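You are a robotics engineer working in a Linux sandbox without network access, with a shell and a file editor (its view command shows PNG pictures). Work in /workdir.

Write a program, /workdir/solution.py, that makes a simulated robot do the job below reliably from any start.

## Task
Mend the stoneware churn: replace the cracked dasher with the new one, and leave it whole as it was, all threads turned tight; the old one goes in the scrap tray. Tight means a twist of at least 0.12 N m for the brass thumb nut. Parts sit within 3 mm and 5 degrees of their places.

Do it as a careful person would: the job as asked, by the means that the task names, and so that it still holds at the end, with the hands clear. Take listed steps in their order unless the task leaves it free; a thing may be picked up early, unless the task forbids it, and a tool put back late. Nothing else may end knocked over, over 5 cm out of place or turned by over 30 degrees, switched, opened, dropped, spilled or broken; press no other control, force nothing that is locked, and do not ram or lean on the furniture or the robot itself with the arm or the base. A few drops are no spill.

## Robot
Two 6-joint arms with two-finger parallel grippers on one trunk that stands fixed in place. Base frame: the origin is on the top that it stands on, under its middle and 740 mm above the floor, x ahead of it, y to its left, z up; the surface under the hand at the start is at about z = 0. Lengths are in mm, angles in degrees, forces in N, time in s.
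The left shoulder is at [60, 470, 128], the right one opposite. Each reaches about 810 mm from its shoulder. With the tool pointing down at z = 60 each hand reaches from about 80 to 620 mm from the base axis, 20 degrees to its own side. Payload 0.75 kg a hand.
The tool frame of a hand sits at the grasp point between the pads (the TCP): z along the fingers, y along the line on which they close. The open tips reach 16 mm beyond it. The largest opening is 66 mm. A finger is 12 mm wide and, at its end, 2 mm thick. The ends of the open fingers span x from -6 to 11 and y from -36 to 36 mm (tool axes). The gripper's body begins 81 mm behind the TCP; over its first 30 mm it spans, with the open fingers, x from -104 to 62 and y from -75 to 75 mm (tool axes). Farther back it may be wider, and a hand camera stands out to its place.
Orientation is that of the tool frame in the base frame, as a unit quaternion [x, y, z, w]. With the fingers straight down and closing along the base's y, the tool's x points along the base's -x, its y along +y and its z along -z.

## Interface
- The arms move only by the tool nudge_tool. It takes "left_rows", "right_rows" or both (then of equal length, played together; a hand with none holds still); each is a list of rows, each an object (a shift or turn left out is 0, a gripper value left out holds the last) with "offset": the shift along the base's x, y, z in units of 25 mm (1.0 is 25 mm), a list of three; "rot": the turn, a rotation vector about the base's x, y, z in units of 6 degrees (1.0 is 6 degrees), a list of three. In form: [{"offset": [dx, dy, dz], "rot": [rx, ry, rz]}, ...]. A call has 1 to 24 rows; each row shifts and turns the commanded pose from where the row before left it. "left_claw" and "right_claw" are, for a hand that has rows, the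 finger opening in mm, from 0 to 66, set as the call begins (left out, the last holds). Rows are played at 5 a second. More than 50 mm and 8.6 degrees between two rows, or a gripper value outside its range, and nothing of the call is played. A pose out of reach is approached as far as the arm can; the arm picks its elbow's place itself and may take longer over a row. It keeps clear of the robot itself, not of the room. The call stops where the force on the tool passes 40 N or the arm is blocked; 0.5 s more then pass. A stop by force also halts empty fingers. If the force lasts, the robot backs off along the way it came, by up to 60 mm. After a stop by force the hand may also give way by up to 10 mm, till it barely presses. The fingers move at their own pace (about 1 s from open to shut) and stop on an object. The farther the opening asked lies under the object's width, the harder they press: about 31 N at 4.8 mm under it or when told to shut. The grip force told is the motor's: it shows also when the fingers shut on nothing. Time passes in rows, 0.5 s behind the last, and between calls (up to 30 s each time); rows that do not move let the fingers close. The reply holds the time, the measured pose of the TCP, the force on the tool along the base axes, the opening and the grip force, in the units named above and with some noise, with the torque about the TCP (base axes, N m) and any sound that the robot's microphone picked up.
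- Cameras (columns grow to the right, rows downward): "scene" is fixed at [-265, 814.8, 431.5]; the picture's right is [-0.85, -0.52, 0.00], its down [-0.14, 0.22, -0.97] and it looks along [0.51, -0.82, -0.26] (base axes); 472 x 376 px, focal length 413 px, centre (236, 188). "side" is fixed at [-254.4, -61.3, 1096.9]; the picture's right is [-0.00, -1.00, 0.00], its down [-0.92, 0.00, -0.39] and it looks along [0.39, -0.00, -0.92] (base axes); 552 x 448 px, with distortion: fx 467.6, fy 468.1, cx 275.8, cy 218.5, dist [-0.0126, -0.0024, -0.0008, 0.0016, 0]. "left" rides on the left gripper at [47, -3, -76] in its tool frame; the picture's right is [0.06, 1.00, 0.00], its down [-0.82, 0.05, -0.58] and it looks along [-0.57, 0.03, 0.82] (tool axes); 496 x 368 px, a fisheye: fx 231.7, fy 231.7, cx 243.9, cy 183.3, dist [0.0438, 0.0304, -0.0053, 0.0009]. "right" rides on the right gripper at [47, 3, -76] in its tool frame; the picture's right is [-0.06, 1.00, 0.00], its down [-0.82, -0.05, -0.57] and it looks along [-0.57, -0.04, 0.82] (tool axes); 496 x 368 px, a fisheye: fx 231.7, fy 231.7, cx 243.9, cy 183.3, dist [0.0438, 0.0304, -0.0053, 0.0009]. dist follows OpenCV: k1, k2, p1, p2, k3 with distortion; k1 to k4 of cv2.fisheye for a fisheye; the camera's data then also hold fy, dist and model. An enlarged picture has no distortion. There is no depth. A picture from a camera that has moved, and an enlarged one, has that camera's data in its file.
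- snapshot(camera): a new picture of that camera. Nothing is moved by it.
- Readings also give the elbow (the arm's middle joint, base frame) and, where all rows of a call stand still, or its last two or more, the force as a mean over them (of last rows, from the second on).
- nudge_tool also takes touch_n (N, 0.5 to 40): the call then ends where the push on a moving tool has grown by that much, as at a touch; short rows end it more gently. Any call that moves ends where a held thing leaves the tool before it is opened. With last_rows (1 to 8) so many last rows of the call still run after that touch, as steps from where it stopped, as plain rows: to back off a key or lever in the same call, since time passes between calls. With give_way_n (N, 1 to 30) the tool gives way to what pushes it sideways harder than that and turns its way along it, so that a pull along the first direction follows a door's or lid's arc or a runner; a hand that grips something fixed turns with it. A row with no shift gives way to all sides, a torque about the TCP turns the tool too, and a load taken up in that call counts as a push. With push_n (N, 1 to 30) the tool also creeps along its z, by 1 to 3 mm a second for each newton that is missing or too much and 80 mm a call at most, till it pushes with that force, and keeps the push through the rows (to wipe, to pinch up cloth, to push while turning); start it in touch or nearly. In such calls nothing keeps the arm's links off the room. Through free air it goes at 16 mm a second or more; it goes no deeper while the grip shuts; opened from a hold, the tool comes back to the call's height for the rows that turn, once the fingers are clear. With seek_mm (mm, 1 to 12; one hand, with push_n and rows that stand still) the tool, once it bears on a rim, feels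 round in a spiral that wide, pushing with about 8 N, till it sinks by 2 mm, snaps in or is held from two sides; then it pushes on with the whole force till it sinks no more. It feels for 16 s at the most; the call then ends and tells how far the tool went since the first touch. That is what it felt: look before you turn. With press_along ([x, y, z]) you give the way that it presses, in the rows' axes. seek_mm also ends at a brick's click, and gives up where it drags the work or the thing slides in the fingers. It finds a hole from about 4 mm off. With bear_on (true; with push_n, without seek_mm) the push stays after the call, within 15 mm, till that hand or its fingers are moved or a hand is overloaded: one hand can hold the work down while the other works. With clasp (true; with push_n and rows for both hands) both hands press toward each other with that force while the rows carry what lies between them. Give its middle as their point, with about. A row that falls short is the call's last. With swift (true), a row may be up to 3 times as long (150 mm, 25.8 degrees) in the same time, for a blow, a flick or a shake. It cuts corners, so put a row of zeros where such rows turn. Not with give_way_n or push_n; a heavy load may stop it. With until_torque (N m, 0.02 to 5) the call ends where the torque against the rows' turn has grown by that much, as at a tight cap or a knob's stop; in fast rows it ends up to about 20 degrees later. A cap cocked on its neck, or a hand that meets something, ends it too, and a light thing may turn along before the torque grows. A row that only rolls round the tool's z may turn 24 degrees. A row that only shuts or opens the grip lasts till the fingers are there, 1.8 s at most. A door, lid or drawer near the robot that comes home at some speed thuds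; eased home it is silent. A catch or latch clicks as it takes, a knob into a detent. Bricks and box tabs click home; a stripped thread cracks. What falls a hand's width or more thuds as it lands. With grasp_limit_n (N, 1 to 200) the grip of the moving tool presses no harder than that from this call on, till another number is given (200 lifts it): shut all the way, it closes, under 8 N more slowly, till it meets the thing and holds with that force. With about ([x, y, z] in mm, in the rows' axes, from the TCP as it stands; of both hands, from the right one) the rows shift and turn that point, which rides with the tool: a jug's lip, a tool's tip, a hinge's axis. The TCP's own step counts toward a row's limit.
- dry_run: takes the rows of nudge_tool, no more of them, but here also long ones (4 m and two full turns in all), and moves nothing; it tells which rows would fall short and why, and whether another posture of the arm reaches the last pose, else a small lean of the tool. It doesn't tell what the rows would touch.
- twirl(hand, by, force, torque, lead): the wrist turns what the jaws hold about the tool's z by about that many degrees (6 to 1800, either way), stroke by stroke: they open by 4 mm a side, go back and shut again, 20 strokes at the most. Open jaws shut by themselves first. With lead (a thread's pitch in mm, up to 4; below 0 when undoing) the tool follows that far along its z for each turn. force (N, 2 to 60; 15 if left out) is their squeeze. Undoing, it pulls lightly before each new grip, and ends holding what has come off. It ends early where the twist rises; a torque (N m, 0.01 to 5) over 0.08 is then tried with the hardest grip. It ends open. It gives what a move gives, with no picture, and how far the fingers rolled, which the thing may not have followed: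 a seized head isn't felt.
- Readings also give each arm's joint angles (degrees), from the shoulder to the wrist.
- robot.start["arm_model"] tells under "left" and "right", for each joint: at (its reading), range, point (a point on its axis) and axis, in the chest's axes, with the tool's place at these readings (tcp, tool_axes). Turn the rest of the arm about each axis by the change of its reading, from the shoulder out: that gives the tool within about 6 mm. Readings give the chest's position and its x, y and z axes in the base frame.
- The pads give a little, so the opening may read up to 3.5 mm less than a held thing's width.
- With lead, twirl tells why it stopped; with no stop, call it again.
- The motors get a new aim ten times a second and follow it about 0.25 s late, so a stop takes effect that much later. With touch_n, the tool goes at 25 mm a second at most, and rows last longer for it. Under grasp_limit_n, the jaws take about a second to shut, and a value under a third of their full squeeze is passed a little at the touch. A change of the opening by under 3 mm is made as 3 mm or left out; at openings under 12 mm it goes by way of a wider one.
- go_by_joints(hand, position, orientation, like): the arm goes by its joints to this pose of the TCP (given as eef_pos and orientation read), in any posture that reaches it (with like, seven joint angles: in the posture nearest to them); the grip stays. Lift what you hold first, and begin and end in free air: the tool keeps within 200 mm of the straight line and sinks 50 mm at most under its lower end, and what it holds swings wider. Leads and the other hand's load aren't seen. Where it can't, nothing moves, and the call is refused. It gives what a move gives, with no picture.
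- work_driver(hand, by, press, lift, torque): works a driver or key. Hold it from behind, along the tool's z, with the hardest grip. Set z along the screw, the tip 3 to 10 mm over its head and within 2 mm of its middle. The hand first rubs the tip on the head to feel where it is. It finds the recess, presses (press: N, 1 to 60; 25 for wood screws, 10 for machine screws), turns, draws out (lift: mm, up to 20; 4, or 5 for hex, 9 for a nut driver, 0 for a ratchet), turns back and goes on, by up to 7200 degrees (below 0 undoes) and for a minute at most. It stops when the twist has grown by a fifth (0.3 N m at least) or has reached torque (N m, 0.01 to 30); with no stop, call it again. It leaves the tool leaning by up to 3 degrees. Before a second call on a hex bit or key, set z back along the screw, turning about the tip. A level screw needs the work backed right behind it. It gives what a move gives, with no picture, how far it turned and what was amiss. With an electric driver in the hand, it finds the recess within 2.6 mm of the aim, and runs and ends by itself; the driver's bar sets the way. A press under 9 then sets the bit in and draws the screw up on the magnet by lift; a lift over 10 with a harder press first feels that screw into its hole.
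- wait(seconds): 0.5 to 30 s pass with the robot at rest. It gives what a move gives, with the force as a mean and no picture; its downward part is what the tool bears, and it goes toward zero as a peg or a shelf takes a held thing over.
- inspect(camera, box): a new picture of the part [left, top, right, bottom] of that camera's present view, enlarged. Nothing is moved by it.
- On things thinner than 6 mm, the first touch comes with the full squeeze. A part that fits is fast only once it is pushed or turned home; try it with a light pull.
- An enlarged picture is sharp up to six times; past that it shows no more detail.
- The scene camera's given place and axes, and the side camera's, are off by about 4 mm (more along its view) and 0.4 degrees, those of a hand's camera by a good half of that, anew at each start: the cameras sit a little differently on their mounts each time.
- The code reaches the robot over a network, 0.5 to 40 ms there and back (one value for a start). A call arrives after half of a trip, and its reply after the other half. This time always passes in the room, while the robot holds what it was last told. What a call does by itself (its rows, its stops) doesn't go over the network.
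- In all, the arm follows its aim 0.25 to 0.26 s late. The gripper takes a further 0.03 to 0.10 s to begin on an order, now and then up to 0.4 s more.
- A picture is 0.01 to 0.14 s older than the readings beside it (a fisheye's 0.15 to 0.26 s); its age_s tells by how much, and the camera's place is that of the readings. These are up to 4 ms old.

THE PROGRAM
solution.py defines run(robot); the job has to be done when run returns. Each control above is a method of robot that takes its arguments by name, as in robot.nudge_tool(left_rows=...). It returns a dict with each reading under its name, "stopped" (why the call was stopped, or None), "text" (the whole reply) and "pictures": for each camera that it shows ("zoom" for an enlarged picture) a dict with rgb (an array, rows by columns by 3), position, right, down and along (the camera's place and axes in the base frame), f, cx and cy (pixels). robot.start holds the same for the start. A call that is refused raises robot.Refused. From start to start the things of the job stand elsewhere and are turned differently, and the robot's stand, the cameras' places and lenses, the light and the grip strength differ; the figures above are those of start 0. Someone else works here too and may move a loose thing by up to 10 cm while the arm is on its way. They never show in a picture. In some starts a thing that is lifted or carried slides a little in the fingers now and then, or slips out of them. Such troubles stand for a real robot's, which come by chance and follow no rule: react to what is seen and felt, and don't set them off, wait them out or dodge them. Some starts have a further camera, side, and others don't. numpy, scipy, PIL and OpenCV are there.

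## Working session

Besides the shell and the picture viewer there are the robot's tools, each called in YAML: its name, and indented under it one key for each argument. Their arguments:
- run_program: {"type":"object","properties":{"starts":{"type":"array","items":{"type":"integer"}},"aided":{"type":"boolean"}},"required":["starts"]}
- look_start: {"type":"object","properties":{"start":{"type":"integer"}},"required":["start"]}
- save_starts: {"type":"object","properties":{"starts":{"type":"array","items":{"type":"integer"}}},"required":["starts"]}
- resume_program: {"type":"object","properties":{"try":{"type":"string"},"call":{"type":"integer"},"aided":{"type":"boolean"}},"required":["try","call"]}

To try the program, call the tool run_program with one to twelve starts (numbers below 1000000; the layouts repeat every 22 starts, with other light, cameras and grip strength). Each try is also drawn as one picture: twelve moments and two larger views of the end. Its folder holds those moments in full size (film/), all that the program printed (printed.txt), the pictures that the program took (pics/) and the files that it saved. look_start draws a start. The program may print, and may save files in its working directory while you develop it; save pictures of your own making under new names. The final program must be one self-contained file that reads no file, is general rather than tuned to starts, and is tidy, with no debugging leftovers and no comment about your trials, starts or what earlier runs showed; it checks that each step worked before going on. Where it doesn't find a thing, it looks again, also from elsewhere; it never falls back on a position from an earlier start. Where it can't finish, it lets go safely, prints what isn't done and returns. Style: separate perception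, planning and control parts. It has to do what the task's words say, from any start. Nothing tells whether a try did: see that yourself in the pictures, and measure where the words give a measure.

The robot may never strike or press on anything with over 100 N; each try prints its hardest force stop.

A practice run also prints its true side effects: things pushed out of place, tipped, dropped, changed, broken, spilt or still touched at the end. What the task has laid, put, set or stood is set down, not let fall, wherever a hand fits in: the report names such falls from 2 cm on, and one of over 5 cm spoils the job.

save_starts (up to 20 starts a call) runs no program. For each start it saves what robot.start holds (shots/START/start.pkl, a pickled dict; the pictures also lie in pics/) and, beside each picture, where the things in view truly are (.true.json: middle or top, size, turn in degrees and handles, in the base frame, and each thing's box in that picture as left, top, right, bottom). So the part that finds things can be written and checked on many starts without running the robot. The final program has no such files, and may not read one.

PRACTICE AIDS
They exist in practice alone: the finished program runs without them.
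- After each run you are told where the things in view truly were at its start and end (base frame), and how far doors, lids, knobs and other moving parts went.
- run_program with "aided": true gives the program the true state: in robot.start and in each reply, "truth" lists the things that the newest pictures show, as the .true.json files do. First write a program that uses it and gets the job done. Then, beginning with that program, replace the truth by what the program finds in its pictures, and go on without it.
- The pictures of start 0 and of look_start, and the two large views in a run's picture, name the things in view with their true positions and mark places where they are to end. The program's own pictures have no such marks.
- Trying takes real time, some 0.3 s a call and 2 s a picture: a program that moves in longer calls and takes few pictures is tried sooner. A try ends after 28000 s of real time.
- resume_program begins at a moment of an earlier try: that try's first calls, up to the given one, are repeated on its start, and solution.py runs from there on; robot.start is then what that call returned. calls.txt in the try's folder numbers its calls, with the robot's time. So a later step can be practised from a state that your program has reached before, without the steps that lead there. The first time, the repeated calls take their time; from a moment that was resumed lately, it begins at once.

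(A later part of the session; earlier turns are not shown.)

```bash
cd /workdir/dev; wc -l src/*.py *.py; cat src/60_control.py
```

```text
   120 src/10_geometry.py
   267 src/20_shapes.py
   159 src/25_parts.py
   164 src/30_estimate.py
   190 src/40_scene.py
   243 src/50_plan.py
   182 src/60_control.py
   370 src/70_job.py
    45 ba.py
    45 ba2.py
     6 build.py
  1709 core.py
    88 dbg.py
     6 e2.py
    14 err1.py
    28 geo1.py
    24 geo2.py
    21 geo3.py
    20 geo4.py
    28 geo5.py
    31 geo6.py
    47 kin.py
    25 lay.py
    82 lib0.py
    63 mock.py
     9 replay.py
    22 rp.py
    27 t_band.py
    12 t_det.py
    16 t_edge.py
     5 t_eq.py
    11 t_f2.py
    24 t_find.py
    18 t_fric.py
    26 t_joint.py
    24 t_lead.py
    19 t_map.py
    16 t_off.py
    14 t_ov.py
    23 t_plan.py
    16 t_stiff.py
    11 t_stiff2.py
     8 t_x5.py
    45 tape.py
    41 tape_lib.py
   245 vis.py
    18 x1.py
    34 x2.py
    57 x3.py
     9 x4.py
    27 x5.py
    48 xlib.py
  4802 total
# ============================================================================
# Control: one arm
# ============================================================================

class Arm:
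    """One arm, moved in true poses. Its joints are soft and stick, so the orders have to lead the readings."""

    def __init__(self, robot, scene, planner, hand):
        self.robot, self.scene, self.planner, self.hand = robot, scene, planner, hand
        self.world, self.link = scene.world, scene.world.links[hand]
        self.note(robot.start)
        self.order, self.order_known = self.reading, False
        self.lens = View(robot.start["pictures"][hand])
        fit = self.lens.fit(fingers(self.opening), inv(self.lens.pose) @ self.reading, covariance([3] * 3, [0.25] * 3))
        self.world.enter_arm(hand, inv(fit.pose))

    def note(self, reply):
        self.reply, self.opening = reply, reply[self.hand + "_opening"]
        self.force, self.torque = reply[self.hand + "_force"], reply[self.hand + "_wrist_torque"]
        axes = Rotation.from_quat(reply[self.hand + "_orientation"]).as_matrix()
        self.reading = self.scene.readings[self.hand] = frame(reply[self.hand + "_eef_pos"], axes)

    @property
    def pose(self):
        return self.world.tool(self.hand, self.reading)

    @property
    def at_ease(self):
        """The order that leaves every joint where it is, in the middle of its slack."""
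        return self.link.bent(self.reading, self.link.slack(self.reading)[0])

    def play(self, orders, claw=None, **options):
        """Go through some orders, one for each row. Tells whether they ran to their end."""
        if claw is not None:
            options[self.hand + "_claw"] = float(claw)
        for start in range(0, len(orders), 24):
            path = [self.order] + orders[start:start + 24]
            rows = [{"offset": ((B[:3, 3] - A[:3, 3]) / 25).tolist(), "rot": (turn_of(B[:3, :3] @ A[:3, :3].T) / 6).tolist()}
                    for A, B in pairs(path)]
            self.note(self.robot.nudge_tool(**{self.hand + "_rows": rows}, **options))
            if self.reply["stopped"]:
                self.order, self.order_known = self.reading, False
                return False
            self.order = path[-1]
        return True

    def reset_order(self):
        """Rows only shift the order; after a stop it has to be set outright, in free air."""
        self.order, self.order_known = self.at_ease, True
        self.note(self.robot.go_by_joints(
            hand=self.hand, position=self.order[:3, 3].tolist(), like=list(self.reply[self.hand + "_joint angles"]),
            orientation=Rotation.from_matrix(self.order[:3, :3]).as_quat().tolist()))

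    def relax(self, claw=None):
        """Stay in place without pressing on anything, while the fingers go to an opening."""
        orders = line(self.order, self.at_ease)
        self.play(orders + orders[-1:] * (claw is not None), claw)

    def pause(self):
        self.play([self.order])

    def roll(self, angle, rise=0.0, step=22.0, before=0, after=0, **options):
        """Turn the last joint alone, between some still rows; seen from above, a positive angle is anticlockwise."""
        shares = [0] * before + list(np.linspace(0, 1, int(abs(angle) / step) + 2)[1:]) + [1] * after
        return self.play([raised(self.order, rise * share) @ upright(yaw=-angle * share) for share in shares], **options)

    def follow(self, poses, free=False, before=0, after=0, **options):
        """Go through some poses. Unless the way is free, the lead that the orders have built up is kept."""
        link, orders = self.link, [self.order]
        lead = wrap(link.angles(self.order) - link.angles(self.reading))
        for A, B in pairs([self.reading] + [self.world.reading_at(self.hand, T) for T in poses]):
            change, (middle, width) = wrap(link.angles(B) - link.angles(A)), link.slack(B)
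            way = np.sign(change) * (np.abs(change) > 0.2 * width)
            spare = np.clip(lead - middle, -width, width) if free else lead - middle
            lead = middle + spare + way * np.maximum(0.7 * width - way * spare, 0)
            orders += line(orders[-1], link.bent(B, lead), 48, 8.4)
        return self.play(orders[:1] * before + orders[1:] + orders[-1:] * after, **options)

    def move(self, goal, **options):
        return self.follow(line(self.pose, goal), **options)

    def travel(self, goal, claw=None):
        """Go to a pose by a clear route."""
        if not self.order_known:
            self.reset_order()
        poses = self.planner.route(self.hand, self.pose, goal, max(self.opening, claw or 0))
        if not self.follow(poses, free=True, after=2, claw=claw):
            raise Trouble("the hand met something on its way")

    def wiggle(self, radius, twist):
        """Stir the fingers round a small level circle with the waist and the wrist, turning them to and fro."""
        share = np.linspace(0, 1, 23)[1:]
        out = norm((self.reading[:3, 3] - self.link.shoulder)[:2])
        swings = np.degrees(radius / np.array([out, self.link.hand])) + self.link.slack(self.reading)[1, [0, 4]]
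        offsets = np.zeros((len(share), 6))
        offsets[:, [0, 4]], offsets[:, 5] = np.tile(ring(1, 11), (2, 1)) * swings, twist * np.sin(7 * np.pi * share)
        offsets *= np.minimum(1, 6 * np.minimum(share, 1 - share))[:, None]
        self.play([self.link.bent(self.order, offset) for offset in offsets])

    def sight(self, name=None):
        """A new picture; with a name, an enlarged one of that thing."""
        sight = Sight(self.hand, self.reading, self.opening, self.lens)
        points = self.scene.showing(sight, name)[0] if name else []
        if len(points):
            pixels = self.lens.pixels(points)
            low, high = np.clip([pixels.min(0) - 16, pixels.max(0) + 16], 0, self.lens.size)
            if (high - low).max() < 240:
                reply = self.robot.inspect(camera=self.hand, box=np.r_[low, high].tolist())
                return sight._replace(view=View(reply["pictures"]["zoom"]))
        return sight._replace(view=View(self.robot.snapshot(camera=self.hand)["pictures"][self.hand]))


class Stroke:
    """A straight move in small steps that holds a point of the tool on its line and notices when it is held up."""

    def __init__(self, arm, way, point=(0, 0, 0)):
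        self.arm, self.way, self.point = arm, way, point
        self.lag = 0.0            # how far the orders have run ahead of the tool
        self.drag = np.zeros(3)   # sideways orders that the tool hasn't followed
        self.friction = 9.0 if way[2] > 0 else 5.5   # the most force against the way that is read in free air

    @property
    def place(self):
        return apply(self.arm.pose, self.point)

    @property
    def push(self):
        return -self.way @ self.arm.force - self.friction

    def sideways(self, vector):
        return vector - (vector @ self.way) * self.way

    def gap(self, goal):
        return (apply(goal, self.point) - self.place) @ self.way

    def miss(self, goal):
        return self.sideways(apply(goal, self.point) - self.place)

    def account(self, start, ordered):
        went = self.place - start
        self.drag += self.sideways(ordered - went)
        self.lag = max(0.0, self.lag + (ordered - went) @ self.way)
        if went @ self.way > max(2.0, 0.9 * ordered @ self.way):
            self.lag, self.friction = 0.0, self.friction + np.clip(self.push, 0, 1)

    def step(self, goal, length):
        """Small corrections are left to the wrist, since the large joints stick."""
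        start, drag = self.place, self.drag + self.miss(goal)
        shift = limited(drag, 5) - self.drag
        lever = start - self.arm.link.wrist(self.arm.pose)
        axes = turn(np.degrees(np.cross(lever, shift) / (lever @ lever))) @ self.arm.pose[:3, :3]
        lean = limited(self.sideways(turn_of(axes @ goal[:3, :3].T)), 0.7)
        target = frame(start + shift + length * self.way, turn(lean) @ goal[:3, :3]) @ frame(-np.array(self.point))
        if not self.arm.move(target):
            raise Trouble("the hand was stopped")
        self.account(start, shift + length * self.way)

    def line_up(self, goal, tolerance, depth=np.inf):
        """Correct what is amiss sideways and, if a tolerance for the depth is given, along the way."""
        for _ in range(5):
            gap = self.gap(goal) * (abs(self.gap(goal)) > depth)
            if norm(self.miss(goal)) < tolerance and not gap:
                break
            self.step(goal, gap)

    def run(self, goal, pace, press=4.5, tolerance=1.5):
        """Go on to a goal, slowing down near it. Tells whether it was reached before the tool pressed on something."""
        while self.gap(goal) > tolerance:
            if self.push > press and self.lag > 1 or self.lag > 20:
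                return False
            self.step(goal, min(max(0.6 * self.gap(goal), min(self.gap(goal) - 0.5, 5), 2), pace))
        return True

    def work_in(self, goal, pace, twist):
        """Go on to a goal, stirring where the held part catches."""
        for radius in (1.5, 2.5, 3.5, 5):
            if self.run(goal, pace):
                return True
            start = self.place
            self.arm.wiggle(radius, twist)
            self.account(start, np.zeros(3))
        return self.run(goal, pace)
```

```bash
cd /workdir/dev; cat src/70_job.py
```

```text
# ============================================================================
# Control: the job
# ============================================================================

class Job:
    STROKE = 300.0   # of the wrist on the nut
    PITCH = 1.0      # of its thread
    THREAD = 6.0     # the height by which the nut rises till it is free
    TIGHT = 0.25     # N m; well over what is asked, since friction blurs the reading
    PLAY = 6.0       # of the crank on the hexagon

    def __init__(self, robot):
        self.scene = Scene(World(robot.start))
        self.planner = Planner(self.scene)
        self.arms = {hand: Arm(robot, self.scene, self.planner, hand) for hand in HANDS}
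        self.active = None
        self.home_yaw = {}   # of the parts on the churn, as they were
        self.undone = 0.0    # the height by which the strokes have raised the nut

    def use(self, hand):
        """Give one arm the table: the other goes aside."""
        if self.active not in (None, hand):
            self.arms[self.active].travel(self.planner.station(self.active), claw=66)
        self.active = hand
        return self.arms.get(hand)

    def churn_arm(self):
        return self.use(self.planner.nearest_hand(self.scene.pose("churn")))

    # ---- looking ----

    def survey(self):
        """Look the table over with both hands, and learn the errors of the arms on the churn."""
        scene, sights = self.scene, []
        for hand, arm in self.arms.items():
            arm.travel(self.planner.station(hand), claw=66)
            sights.append(arm.sight())
        for hand in HANDS:
            for station in ((55, 220, -10), (105, 220, -10), (65, 400)):
                self.use(hand).travel(self.planner.station(hand, *station))
                sights.append(self.arms[hand].sight())
        scene.map_table(sights)
        for name in ("stud", "old dasher", "lid", "crank", "nut"):
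            scene.ride(name, "churn", upright(z=KINDS[name].seat))
        sights += self.search("churn", scene.propose(sights, "churn", 4))
        other = next(hand for hand in HANDS if hand != self.active)
        sights += self.search("churn", [scene.pose("churn")], other)
        scene.map_table(sights)
        for name in ("leaflet", "tray"):
            scene.find_by_colour(sights, name)
        self.search("tray", scene.propose(sights, "tray", 3))
        self.search("new dasher", scene.propose(sights, "new dasher", 6))

    def spot(self, sight, name):
        """Look for a standing thing in a picture, first where it was."""
        if name == "tray":
            return self.scene.find_by_colour([sight], name)
        return name in self.scene.standing and self.scene.observe(sight, name) or self.scene.find(sight, name)

    def search(self, name, places, hand=None):
        """Look for a thing from above at some likely places, and from beside them; the likeliest come first."""
        sights = []
        for k, shift in sorted(product(range(len(places)), (0, 90, -90)), key=lambda view: view[0] + abs(view[1]) / 100):
            arm = self.use(hand or self.planner.nearest_hand(places[k]))
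            arm.travel(self.planner.overlook(arm.hand, places[k], shift))
            sights.append(arm.sight())
            if self.scene.find_by_colour(sights, name) if name == "tray" else self.scene.find(sights[-1], name):
                return sights
        raise Trouble(f"the {name} isn't to be seen")

    def check(self, arm, name):
        """Look at a standing thing from where the hand is. If it was moved, the plan is void."""
        before, sight = self.scene.pose(name), arm.sight()
        if not self.spot(sight, name):
            self.search(name, [before], arm.hand)
            raise Trouble(f"the {name} wasn't where it had been")
        if norm((self.scene.pose(name) - before)[:2, 3]) > 25:
            raise Trouble(f"the {name} was moved")
        return sight

    def regard(self, arm, name, near, claw=None):
        """Go to a good view of a standing thing, near a pose, and check it."""
        arm.travel(self.planner.viewpoint(Sight(arm.hand, arm.reading, claw or arm.opening, arm.lens), name, near), claw)
        return self.check(arm, name)

    def gauge(self, arm, name, sight=None):
        """Measure how a part sits on the churn."""
        shift, height, tilt = {"stud": (0.8, 0.1, 0.1), "lid": (1.5, 0.7, 0.5), "crank": (0.8, 1, 3),
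                               "nut": (0.2, 1.5, 1)}.get(name, (0.6, 0.3, 0.3))
        sight, period = sight or arm.sight(name), KINDS[name].period
        if not (self.scene.measure(sight, name, shift, height, tilt, (0, 90) if period == 90 else (0,))
                or self.scene.measure(sight, name, 1.5, 4, 3, range(0, period or 1, 12))):
            raise Trouble(f"the {name} doesn't show in its place")
        return self.scene.riding[name][1]

    def gauge_held(self, arm, name):
        """Measure how a part sits in the hand."""
        self.feel(arm, name)
        sight, period = arm.sight(name), KINDS[name].period
        if not (self.scene.measure(sight, name, 1.5, 1.5, 2)
                or self.scene.measure(sight, name, 5, 6, 10, range(0, 180, 15) if period == 90 else (0,))):
            raise Trouble(f"the {name} doesn't show in the hand")
        return self.scene.riding[name][1]

    @staticmethod
    def feel(arm, name):
        if not -4.5 < arm.opening - KINDS[name].width < 3:
            raise Trouble(f"the fingers don't hold the {name}")

    def get_to_know_churn(self):
        """Close looks with the hand turned three ways tell the churn, its parts and the wrist apart."""
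        arm = self.churn_arm()
        for roll, height in ((70, 215), (0, 205), (-70, 205)):
            churn = self.scene.pose("churn")
            arm.travel(frame(apply(churn, height * UP), hand_axes(self.planner.inward(arm.hand, churn) + roll)), claw=50)
            sight = self.check(arm, "churn")
            for name in ("crank", "lid", "nut"):
                self.home_yaw[name] = yaw_of(self.gauge(arm, name, sight))
        self.scene.ride("old dasher", "churn", upright(z=KINDS["old dasher"].seat, yaw=self.home_yaw["crank"]))

    # ---- taking and leaving ----

    def take_hold(self, arm, name, grasp):
        """Close the fingers on a part, with the hand turned as in a planned grasp."""
        scene, kind = self.scene, KINDS[name]
        seated, planned_yaw = scene.carrier(name) == "churn", yaw_of(scene.pose(name))

        def goal():
            T = scene.pose(name)
            return kind.grasp(T, turn((0, 0, yaw_of(T) - planned_yaw if name == "crank" else 0)) @ grasp[:3, :3])

        if seated:
            self.regard(arm, "churn", backed(grasp, 55), kind.opening)
        if not seated or norm((arm.pose - backed(goal(), 55))[:3, 3]) > 20:
            arm.travel(backed(goal(), 55 if seated else 70), kind.opening)
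        stroke = Stroke(arm, grasp[:3, 2])
        if not seated:
            self.check(arm, name)
            stroke.run(goal(), 25, tolerance=32)
            arm.pause()
            self.check(arm, name)
        elif not kind.top:
            self.gauge(arm, name)
        if not stroke.run(goal(), 25) and stroke.gap(goal()) > 3:
            raise Trouble(f"the fingers didn't get down round the {name}")
        stroke.line_up(goal(), 1.0 if name == "nut" else 1.6)
        arm.relax(claw=0)
        self.feel(arm, name)

    def lift(self, arm, name):
        """Raise the part that the fingers have closed on, until it is free."""
        scene, kind, start = self.scene, KINDS[name], arm.pose
        height = kind.entry + 14 - scene.riding[name][1][2, 3] if name in scene.riding else 45
        stroke = Stroke(arm, UP)
        if not stroke.run(raised(start, height), 4, 7, height - 5):
            raise Trouble(f"the {name} doesn't come off")
        scene.ride(name, arm.hand, inv(start) @ scene.pose(name))
        if not stroke.run(raised(start, height + 20), 22, 10, 20):
            raise Trouble(f"the {name} catches on its way up")
        arm.pause()
        self.gauge_held(arm, name)

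    def let_go(self, arm, name):
        arm.relax()
        arm.move(backed(arm.pose, 60), before=3, after=2, claw=KINDS[name].opening)

    def placing(self, arm, name, place, support):
        options = self.planner.placings(arm.hand, name, self.scene.riding[name][1], place, support)
        if not options:
            raise Trouble(f"the hand can't bring the {name} to its place")
        return options[0][1]

    def set_down(self, arm, name, place, support):
        """Stand the held part on the table or in the tray."""
        scene = self.scene
        if support == "tray":
            self.regard(arm, "tray", raised(self.placing(arm, name, place, support), 130))
            place = raised(scene.pose("tray"), 4)
        goal = self.placing(arm, name, place, support)
        arm.travel(raised(goal, 50))
        place = goal @ scene.riding[name][1]
        goal = place @ inv(self.gauge_held(arm, name))
        stroke = Stroke(arm, -UP)
        if not stroke.run(goal, 25, tolerance=9):
            raise Trouble(f"something is under the {name}")
        stroke.run(raised(goal, -5), 3, 3)
        self.feel(arm, name)
        left_at = scene.pose(name)
        scene.stand(name, upright(*left_at[:2, 3], place[2, 3], yaw_of(left_at)), 2)
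        self.let_go(arm, name)
        self.check(arm, name)

    def seat_pose(self, name):
        """Where a part belongs, lined up with what it goes over."""
        scene, kind = self.scene, KINDS[name]
        churn, guide = scene.pose("churn"), scene.pose(self.guide(name))
        point = apply(guide, (0, 0, 111 if name in ("lid", "crank") else 5))
        yaw = yaw_of(guide) if name == "crank" else yaw_of(churn) + self.home_yaw.get(name, 0)
        return upright(*point[:2], churn[2, 3] + kind.seat, yaw)

    @staticmethod
    def guide(name):
        return "new dasher" if name in ("lid", "crank") else "stud"

    def fit_on(self, arm, name):
        """Lower the held part over the rod until it is on its seat; the nut only until it sits on the thread."""
        scene, kind = self.scene, KINDS[name]
        entry, hover = kind.entry - kind.seat, (153 + 14) - kind.seat
        rest = self.THREAD if name == "nut" else 0
        goal = self.placing(arm, name, self.seat_pose(name), "churn")
        turned = yaw_of(inv(self.seat_pose(name)) @ goal @ scene.riding[name][1])

        def aim():
            return self.seat_pose(name) @ upright(yaw=turned) @ inv(scene.riding[name][1])

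        self.regard(arm, "churn", raised(goal, hover + 10))
        self.gauge(arm, self.guide(name))
        arm.travel(raised(aim(), hover))
        self.gauge_held(arm, name)
        goal = aim()
        stroke = Stroke(arm, -UP, scene.riding[name][1][:3, 3])
        stroke.run(raised(goal, entry + 4), 5)
        stroke.line_up(goal, 0.4 if name in ("crank", "nut") else 0.7)
        twist = 5 if name == "crank" else 0
        if (stroke.work_in(raised(goal, max(entry - 17, rest + 2)), 3, twist)
                and stroke.work_in(raised(goal, max(rest + 2, 6)), 16, twist)):
            stroke.run(raised(goal, rest - 4), 3, 3)
        self.feel(arm, name)
        if stroke.gap(goal) > rest + 3:
            raise Trouble(f"the {name} didn't go down to its seat")
        left_at = inv(scene.pose("churn")) @ scene.pose(name)
        scene.ride(name, "churn", upright(*apply(inv(scene.pose("churn")), self.seat_pose(name)[:3, 3] + rest * UP), yaw_of(left_at)))
        scene.world.loosen("churn", [1.5, 1.5, 0, 0, 0, 1])
        self.let_go(arm, name)
        self.check(arm, "churn")
        if self.gauge(arm, name)[2, 3] - kind.seat > rest + 2.5:
            raise Trouble(f"the {name} isn't on its seat")

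    def target(self, name, where):
        if where == "churn":
            return self.seat_pose(name), where
        if where == "tray":
            return raised(self.scene.pose("tray"), 4), where
        return self.planner.parking(name, self.planner.nearest_hand(self.scene.pose("churn"))), None

    def bring(self, name, where):
        """Bring a part to the churn, the tray or the table, if need be by way of a place between the hands."""
        for _ in range(3):
            target = self.target(name, where)
            hand, grasp, stop = self.planner.next_leg(name, target)
            arm = self.use(hand)
            if grasp is not None:
                self.take_hold(arm, name, grasp)
                self.lift(arm, name)
            if stop[1] == "churn":
                self.fit_on(arm, name)
            else:
                self.set_down(arm, name, *stop)
            if stop is target:
                return
        raise Trouble(f"the {name} didn't get to the {where}")

    # ---- turning ----

    def over_nut(self, arm, roll):
        nut = self.scene.pose("nut")
        return KINDS["nut"].grasp(nut, hand_axes(self.planner.inward(arm.hand, nut) + roll))

    def nut_height(self):
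        return self.scene.riding["nut"][1][2, 3] - KINDS["nut"].seat

    def turn_nut(self, arm, angle, **options):
        """Turn the held nut, following its thread. Tells whether the wrist went all the way."""
        start = polar(arm.link, arm.reading)[3]
        ran = arm.roll(angle, rise=self.PITCH * angle / 360, **options)
        height = self.nut_height() + self.PITCH * (polar(arm.link, arm.reading)[3] - start) / 360
        self.scene.ride("nut", "churn", upright(*self.scene.riding["stud"][1][:2, 3], KINDS["nut"].seat + np.clip(height, 0, self.THREAD)))
        self.feel(arm, "nut")
        return ran

    def regrip_nut(self, arm, roll):
        """Let go of the nut, turn the wrist back, look, and take it again."""
        arm.roll(roll - polar(arm.link, arm.reading)[3], before=2, after=1, claw=KINDS["nut"].opening)
        self.scene.world.loosen("churn", [0.7, 0.7, 0, 0, 0, 1])
        self.gauge(arm, "nut", self.check(arm, "churn"))
        Stroke(arm, -UP).line_up(self.over_nut(arm, roll), 1.0, 1.5)
        arm.relax(claw=0)
        self.feel(arm, "nut")

    def undo_nut(self):
        """Turn the nut till it has been seen near the end of its thread, and one stroke more; then lift it."""
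        arm = self.churn_arm()
        self.take_hold(arm, "nut", self.over_nut(arm, -self.STROKE / 2))
        for _ in range(14):
            last = self.nut_height() > self.THREAD - 1.2
            self.turn_nut(arm, self.STROKE)
            self.undone += self.PITCH * self.STROKE / 360
            if last and self.undone > self.THREAD + 0.5:
                return self.lift(arm, "nut")
            self.regrip_nut(arm, -self.STROKE / 2)
        raise Trouble("the nut doesn't come up its thread")

    def wind_up(self, arm):
        """Turn the nut on by degrees. Tells whether it then bears the full twist."""
        for _ in range(12):
            arm.pause()
            if arm.torque[2] > self.TIGHT:
                return True
            if polar(arm.link, arm.reading)[3] < -162:
                break
            arm.roll(-2.5)
        return False

    def tighten_nut(self):
        arm = self.churn_arm()
        self.take_hold(arm, "nut", self.over_nut(arm, self.STROKE / 2))
        for _ in range(16):
            ran = self.turn_nut(arm, -self.STROKE, step=22 if self.nut_height() > 1.6 else 8, until_torque=0.12)
            if not ran and self.wind_up(arm):
                break
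            self.regrip_nut(arm, self.STROKE / 2)
        else:
            raise Trouble("the nut doesn't get tight")
        self.let_go(arm, "nut")
        self.check(arm, "churn")
        self.gauge(arm, "nut")
        if self.nut_height() > 1.5:
            raise Trouble("the nut is stuck above its seat")

    def turn_crank_home(self):
        """Turn the crank to where it pointed; going a little past leaves the dasher in line with it."""
        for _ in range(3):
            off = wrap(self.home_yaw["crank"] - yaw_of(self.scene.riding["crank"][1]))
            if abs(off) < 2.5:
                return
            arm, crank = self.churn_arm(), self.scene.pose("crank")
            angle = off + np.sign(off) * self.PLAY
            grasps = [(cost + (polar(arm.link, T)[3] + angle) ** 2 / 9000, T)
                      for cost, T in self.planner.grasps(arm.hand, "crank", crank, "churn", 0)
                      if abs(polar(arm.link, T)[3] + angle) < 163]
            if not grasps:
                raise Trouble("the hand can't turn the crank")
            self.take_hold(arm, "crank", min(grasps, key=first)[1])
            arm.roll(angle, step=8)
            arm.roll(off - angle)
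            for name in ("crank", "new dasher"):
                offset = self.scene.riding[name][1]
                self.scene.ride(name, "churn", upright(yaw=self.home_yaw["crank"] - yaw_of(offset)) @ offset)
            self.let_go(arm, "crank")
            self.check(arm, "churn")
            self.gauge(arm, "crank")
        raise Trouble("the crank doesn't point where it did")


def run(robot):
    job = Job(robot)
    job.survey()
    job.get_to_know_churn()
    job.undo_nut()
    for name in ("nut", "crank", "lid"):
        job.bring(name, "table")
    job.bring("old dasher", "tray")
    for name in ("new dasher", "lid", "crank"):
        job.bring(name, "churn")
    job.turn_crank_home()
    job.bring("nut", "churn")
    job.tighten_nut()
    job.gauge(job.churn_arm(), "crank")
    job.turn_crank_home()
    job.use(None)
```

```bash
cd /workdir/dev; cat src/10_geometry.py src/20_shapes.py
```

```text
"""Replace the cracked dasher of the stoneware churn.

Lengths are in mm and angles in degrees; a pose is a 4 x 4 matrix.
"""
from dataclasses import dataclass
from itertools import product
from typing import NamedTuple

import cv2
import numpy as np
from scipy.spatial.transform import Rotation

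HANDS = ("left", "right")
UP = np.array([0.0, 0.0, 1.0])


class Trouble(Exception):
    """A step that did not work."""


# ============================================================================
# Geometry
# ============================================================================

def frame(place=(0, 0, 0), axes=np.eye(3)):
    T = np.eye(4)
    T[:3, :3], T[:3, 3] = axes, place
    return T


def turn(rotation_vector):
    return cv2.Rodrigues(np.radians(np.asarray(rotation_vector, float)))[0]


def turn_of(axes):
    return Rotation.from_matrix(axes).as_rotvec(degrees=True)


def upright(x=0.0, y=0.0, z=0.0, yaw=0.0):
    return frame((x, y, z), turn((0, 0, yaw)))


def raised(T, height):
    return upright(z=height) @ T


def inv(T):
    return frame(-T[:3, :3].T @ T[:3, 3], T[:3, :3].T)


def apply(T, points):
    return np.asarray(points, float) @ T[:3, :3].T + T[:3, 3]


def exp6(change):
    return frame(change[:3], turn(change[3:]))


def log6(T):
    return np.r_[T[:3, 3], turn_of(T[:3, :3])]


def norm(v):
    return np.linalg.norm(v, axis=-1)


def unit(v):
    v = np.asarray(v, float)
    return v / (norm(v)[..., None] + 1e-12)


def limited(v, length):
    return v * min(1, length / (norm(v) + 1e-12))


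def wrap(angle, period=360.0):
    return (angle + period / 2) % period - period / 2


def bearing(v):
    return np.degrees(np.arctan2(v[1], v[0]))


def yaw_of(T):
    return bearing(T[:2, 0])


def tilt_of(T):
    return np.degrees(np.arccos(np.clip(T[2, 2], -1, 1)))


def nearest_turn(T, like, period):
    """Of the poses that look the same as T, the one most like another."""
    yaw = yaw_of(inv(T) @ like)
    return T @ upright(yaw=yaw - wrap(yaw, period) if period else yaw)


def pairs(items):
    return zip(items, items[1:])


def ring(radius, count, phase=0.0):
    angles = np.radians(phase + np.arange(count) * 360.0 / count)
    return radius * np.c_[np.cos(angles), np.sin(angles)]


def hexagon(across_flats):
    return ring(across_flats / np.sqrt(3), 6, 30)


def at_height(points, z):
    return np.c_[points, np.full(len(points), z)]


def covariance(*deviations):
    return np.diag(np.square(np.hstack(deviations).astype(float)))


def rect(x0, x1, y0, y1):
    return np.array([(x0, y0), (x1, y0), (x1, y1), (x0, y1)], float)
# ============================================================================
# Perception: shapes, and fitting them to the edges in a picture
# ============================================================================

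class Shape:
    """A body as samples along its edges, and as convex solids that hide what lies behind them."""

    def __init__(self):
        self.edges = np.zeros((0, 15))  # point, step to the next, normals and widths of the two faces, weight
        self.tubes = np.zeros((0, 6))   # point on an upright axis, radius, step to the next, side
        self.solids = []                # half-spaces: normal, offset

    def _edge(self, points, tangent, normal_a, normal_b, width_a, width_b, weight):
        columns = (points, tangent, normal_a, normal_b, [width_a, width_b, weight])
        self.edges = np.vstack([self.edges, np.hstack([np.broadcast_to(c, points.shape) for c in columns])])

    def lathe(self, profile, at=(0, 0), count=48, rungs=4, weights=None):
        """A turned body. The profile of (radius, height) runs outwards, up, inwards and down a bore."""
        profile = np.array(profile, float)
        out, middle = np.c_[ring(1, count, 180 / count), np.zeros(count)], np.r_[at, 0.0]
        steps = np.diff(profile, axis=0)
        normals = [(step[1] * out - step[0] * UP) / norm(step) for step in steps]
        for i, weight in enumerate(weights or [1] * (len(profile) - 2)):
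            if weight:
                points = middle + profile[i + 1, 0] * out + profile[i + 1, 1] * UP
                step = np.cross(UP, out) * 2 * np.pi * profile[i + 1, 0] / count
                self._edge(points, step, normals[i], normals[i + 1], *norm(steps[i:i + 2]), weight)
        for (r0, z0), (r1, z1) in zip(profile, profile[1:]):
            if z1 <= z0:
                continue
            if abs(r1 - r0) < 0.2 * (z1 - z0):
                for k in (np.arange(rungs) + 0.5) / max(rungs, 1):
                    rung = [*at, z0 + k * (z1 - z0), r0 + k * (r1 - r0), (z1 - z0) / rungs]
                    self.tubes = np.vstack([self.tubes, rung + [1], rung + [-1]])
            faces = unit(np.c_[ring(z1 - z0, 24), np.full(24, r0 - r1)])
            feet = middle + np.c_[ring(0.99 * r0, 24), np.full(24, z0)]
            self.solids.append(np.vstack([np.c_[faces, (faces * feet).sum(1)], [0, 0, 1, z1], [0, 0, -1, -z0]]))
        return self

    def prism(self, polygon, z0, z1, along=6, up=2, top=1, bottom=1):
        """An upright prism on a convex, anticlockwise polygon. With no bottom edges, the top ones always count."""
        corners = np.c_[polygon, np.zeros(len(polygon))]
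        sides = np.roll(corners, -1, 0) - corners
        lengths, normals = norm(sides), unit(np.cross(sides, UP))
        counts = zip(np.broadcast_to(along, len(corners)), np.broadcast_to(up, len(corners)))
        for i, (n, m) in enumerate(counts):
            for z, sign, weight in ((z1, 1, top), (z0, -1, bottom)):
                if weight and n:
                    points = corners[i] + spread(n) * sides[i] + z * UP
                    self._edge(points, sides[i] / n, normals[i], sign * UP, z1 - z0 if bottom else 999, lengths[i - 1], weight)
            if m:
                points = corners[i] + (z0 + spread(m) * (z1 - z0)) * UP
                self._edge(points, UP * (z1 - z0) / m, normals[i - 1], normals[i], lengths[i - 1], lengths[i], 1)
        self.solids.append(np.vstack([np.c_[normals, (normals * corners).sum(1)], [0, 0, 1, z1], [0, 0, -1, -z0]]))
        return self

    def hole(self, polygon, z, along=3):
        """The rim of a hole in a level face."""
        corners = np.c_[polygon, np.full(len(polygon), z)]
        for corner, side in zip(corners, np.roll(corners, -1, 0) - corners):
            self._edge(corner + spread(along) * side, side / along, UP, unit(np.cross(UP, side)), 6, 12, 1)
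        return self

    def wedge(self, near, far, around=(0,) * 4, lengthwise=(0,) * 4):
        """A convex body between two quadrilaterals, sampled round the near one and along its length."""
        near, far = np.array(near, float), np.array(far, float)
        middle = np.vstack([near, far]).mean(0)

        def plane(p, q, r):
            normal = unit(np.cross(q - p, r - p))
            normal *= np.sign(normal @ (p - middle))
            return np.r_[normal, normal @ p]

        sides = [plane(near[i], near[(i + 1) % 4], far[i]) for i in range(4)]
        cap = plane(*near[:3])
        for i in range(4):
            for end, face, n in ((near[(i + 1) % 4], cap, around[i]), (far[i], sides[i - 1], lengthwise[i])):
                if n:
                    self._edge(near[i] + spread(n) * (end - near[i]), (end - near[i]) / n, face[:3], sides[i][:3], 0, 0, 1)
        self.solids.append(np.array(sides + [cap, plane(*far[:3])]))
        return self

    def add(self, other, T=np.eye(4)):
        edges, tubes = other.edges.copy(), other.tubes.copy()
        edges[:, :3], tubes[:, :3] = apply(T, edges[:, :3]), apply(T, tubes[:, :3])
        for k in (3, 6, 9):
            edges[:, k:k + 3] = edges[:, k:k + 3] @ T[:3, :3].T
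        self.edges, self.tubes = np.vstack([self.edges, edges]), np.vstack([self.tubes, tubes])
        self.solids += other.placed(T)
        return self

    def placed(self, T):
        """The solids, moved to the pose T."""
        turned = [solid[:, :3] @ T[:3, :3].T for solid in self.solids]
        return [np.c_[n, solid[:, 3] + n @ T[:3, 3]] for n, solid in zip(turned, self.solids)]

    def outline(self, eye, focal):
        """All samples as seen from the eye: points, tangents and weights (0 where no edge shows)."""
        e, u = self.edges, self.tubes
        ray = eye - e[:, :3]
        a, b = (unit(ray) * e[:, 6:9]).sum(1), (unit(ray) * e[:, 9:12]).sum(1)
        crease = np.minimum(a * e[:, 12], b * e[:, 13]) * focal / norm(ray) > 3
        away = eye[:2] - u[:, :2]
        angle = np.arctan2(away[:, 1], away[:, 0]) + u[:, 5] * np.arccos(np.minimum(u[:, 3] / (norm(away) + 1e-6), 1))
        grazed = u[:, :3] + u[:, 3:4] * np.c_[np.cos(angle), np.sin(angle), np.zeros(len(u))]
        return (np.vstack([e[:, :3], grazed]), np.vstack([e[:, 3:6], u[:, 4:5] * UP]),
                np.r_[e[:, 14] * ((a * b < 0) + 0.5 * crease), norm(away) > 1.3 * u[:, 3]])


def depth_outside(points, solids):
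    """For each point, at least how far it lies outside all the solids."""
    planes, first = stacked(solids)
    return np.maximum.reduceat(planes[:, :3] @ points.T - planes[:, 3:], first).min(0)


def stacked(solids):
    return np.vstack(solids), np.cumsum([0] + [len(solid) for solid in solids[:-1]])


def spread(count):
    return ((np.arange(count) + 0.5) / count)[:, None]


def hidden(points, eye, solids, grow=0.0):
    """Which points have one of the solids between them and the eye."""
    if not solids:
        return np.zeros(len(points), bool)
    planes, first = stacked(solids)
    near = np.float32(planes[:, 3] + grow - planes[:, :3] @ eye)[:, None]
    far = np.float32(planes[:, 3:] + grow - planes[:, :3] @ points.T)
    share = far / (far - near + 1e-9)
    enter = np.maximum.reduceat(np.where(far < 0, np.where(near < 0, 2, share), 0), first)
    leave = np.minimum.reduceat(np.where(near < 0, share, 1), first)
    return (enter < leave).any(0)


class Fit(NamedTuple):
    pose: np.ndarray
    doubt: np.ndarray   # covariance of the pose
    match: float        # share of the visible outline that lies on edges
    seen: float         # share of the outline that is visible

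    @property
    def good(self):
        return self.match > 0.68 and self.seen > 0.25


class View:
    """A picture with its lens; its methods take points in the camera's frame."""

    def __init__(self, picture):
        self.rgb = np.asarray(picture["rgb"])
        self.size = np.array(self.rgb.shape[1::-1])
        axes = np.array([picture["right"], picture["down"], picture["along"]], float).T
        self.pose = frame(picture["position"], Rotation.from_matrix(axes).as_matrix())
        self.focal = np.array([picture["f"], picture.get("fy", picture["f"])], float)
        self.centre = np.array([picture["cx"], picture["cy"]], float) - 0.5
        self.fisheye, self.dist = picture.get("model") == "fisheye", picture.get("dist")
        self.smooth = cv2.GaussianBlur(self.rgb.astype(np.float32), (0, 0), 0.7)

    def pixels(self, points):
        if self.fisheye:
            r = norm(points[..., :2]) + 1e-9
            angle = np.minimum(np.arctan2(r, points[..., 2]), 1.6)
            flat = points[..., :2] * (angle * np.polyval([*self.dist[::-1], 1], angle ** 2) / r)[..., None]
        else:
            flat = points[..., :2] / np.maximum(points[..., 2:], 1e-3)
            if self.dist is not None:
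                flat = flat * np.polyval([*self.dist[1::-1], 1], np.minimum(norm(flat) ** 2, 2))[..., None]
        return flat * self.focal + self.centre

    def inside(self, pixels, margin=0):
        return ((pixels >= margin) & (pixels <= self.size - 1 - margin)).all(-1)

    def showing(self, shape, T):
        """The samples that the shape itself doesn't hide: points, tangents and weights."""
        eye = inv(T)[:3, 3]
        points, tangents, weights = shape.outline(eye, self.focal[0])
        keep = np.flatnonzero(weights)
        keep = keep[~hidden(points[keep], eye, shape.solids, -0.15)]
        return points[keep], tangents[keep], weights[keep]

    def visible(self, shape, T, blockers):
        """The samples that the picture shows: points, tangents and weights, and their share of the outline."""
        points, tangents, weights = self.showing(shape, T)
        ahead = apply(T, points)
        pixels = self.pixels(ahead)
        weights = weights * np.minimum(norm(self.pixels(apply(T, points + tangents)) - pixels) / 4, 1)
        keep = np.flatnonzero(self.inside(pixels, 3) & (ahead[:, 2] > 5))
        keep = keep[~hidden(ahead[keep], np.zeros(3), blockers)]
        return points[keep], tangents[keep], weights[keep], weights[keep].sum() / (weights.sum() + 1e-9)

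    def project(self, T, points, tangents):
        """Pixels of samples, and the normals of their edges in the picture."""
        pixels = self.pixels(apply(T, points))
        step = self.pixels(apply(T, points + 0.1 * tangents)) - pixels
        return pixels, unit(np.c_[-step[:, 1], step[:, 0]])

    def edges_near(self, pixels, normals, reach):
        """Offset and strength of the likeliest edge along each normal."""
        offsets = np.arange(-reach - 1, reach + 1.01, 0.5)
        lines = pixels[:, None] + offsets[None, :, None] * normals[:, None]
        across = (normals[:, ::-1] * [1, -1])[:, None]
        profile = sum(cv2.remap(self.smooth, (lines + k * across).astype(np.float32), None, cv2.INTER_LINEAR,
                                borderMode=cv2.BORDER_REPLICATE) for k in (-1.5, 0, 1.5)) / 3
        slope, offsets = norm(profile[:, 2:] - profile[:, :-2]), offsets[1:-1]
        peak = (slope[:, 1:-1] >= slope[:, :-2]) & (slope[:, 1:-1] > slope[:, 2:])
        score = peak * np.sqrt(slope[:, 1:-1]) * np.exp(-0.5 * (offsets[1:-1] / (0.7 * reach)) ** 2)
        best, rows = score.argmax(1) + 1, np.arange(len(pixels))
        a, b, c = (slope[rows, best + k] for k in (-1, 0, 1))
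        found = score.max(1) > 0
        return found * (offsets[best] + 0.25 * (a - c) / np.minimum(a - 2 * b + c, -1e-6)), found * b

    def colours(self):
        """For each kind of colour, a picture that is 1 where it shows, -1 where not, and 0 where it is black."""
        hue, saturation, value = cv2.split(cv2.cvtColor(self.smooth / 255, cv2.COLOR_RGB2HSV))
        green = (70 < hue) & (hue < 165) & (saturation > 0.22)
        masks = {"green": green, "not green": ~green, "grey": ~green & (saturation < 0.3),
                 "wood": (12 < hue) & (hue < 62) & (saturation > 0.33),
                 "red": (np.abs(wrap(hue)) < 16) & (saturation > 0.5)}
        return {name: np.float32((2 * mask - 1) * (value > 0.1)) for name, mask in masks.items()}

    def best_shift(self, pixels, normals, weights, reach):
        """The shift of a whole outline that brings most of it onto edges."""
        steps = np.linspace(-reach, reach, 2 * min(int(reach), 14) + 1)
        shifts = np.stack(np.meshgrid(steps, steps), -1).reshape(-1, 1, 2)
        sides = [cv2.remap(self.smooth, np.float32(pixels + shifts + k * normals), None, cv2.INTER_LINEAR,
                           borderMode=cv2.BORDER_REPLICATE) for k in (-1, 1)]
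        scores = np.sqrt(np.minimum(norm(sides[0] - sides[1]), 80)) @ weights
        return shifts[(scores * (1 - 0.15 * norm(shifts[:, 0]) / reach)).argmax(), 0]

    def fit(self, shape, guess, doubt, blockers=()):
        """Fit a shape, starting at a guessed pose with the covariance doubt."""
        def slopes(T, points, normals):
            moved = self.pixels(np.array([apply(T @ step, points) for step in SMALL_STEPS]))
            return ((moved - self.pixels(apply(T, points))) * normals).sum(2).T / SMALL_STEP

        T, prior = guess, np.linalg.inv(doubt)
        points, tangents, weights, seen = self.visible(shape, T, blockers)
        if weights.sum() < 6:
            return Fit(guess, doubt, 0.0, 0.0)
        pixels, normals = self.project(T, points, tangents)
        J = slopes(T, points, normals)
        reach = np.clip(2 + 2.5 * np.sqrt(((J @ doubt) * J).sum(1).mean()), 4, 42)
        offsets = normals @ self.best_shift(pixels, normals, weights, reach)
        T = T @ exp6(np.linalg.solve(J.T @ J + prior, J.T @ offsets))
        for stage, reach in enumerate(np.maximum(reach * np.array([0.3, 0.2, 0.1, 0.05, 0, 0]), [3, 3, 2, 2, 2, 2])):
            if stage % 3 == 0:
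                points, tangents, weights, seen = self.visible(shape, T, blockers)
                if weights.sum() < 6:
                    return Fit(guess, doubt, 0.0, 0.0)
            pixels, normals = self.project(T, points, tangents)
            J = slopes(T, points, normals)
            offsets, strength = self.edges_near(pixels, normals, round(reach))
            targets = pixels + offsets[:, None] * normals
            for k in range(4):
                miss = ((self.pixels(apply(T, points)) - targets) * normals).sum(1)
                tolerance = max(0.5, reach / (2 + 1.5 * k))
                trust = weights * np.clip((strength - 3) / 12, 0, 1) / (1 + (miss / tolerance) ** 2) ** 1.5
                information = (J.T * trust) @ J + prior
                T = T @ exp6(-np.linalg.solve(information, (J.T * trust) @ miss + prior @ log6(inv(guess) @ T)))
        matched = (np.abs(miss) < 1.0) & (strength > 5)
        return Fit(T, np.linalg.inv(information), weights @ matched / weights.sum(), seen)


SMALL_STEP = 0.01
SMALL_STEPS = [exp6(SMALL_STEP * step) for step in np.eye(6)]
```

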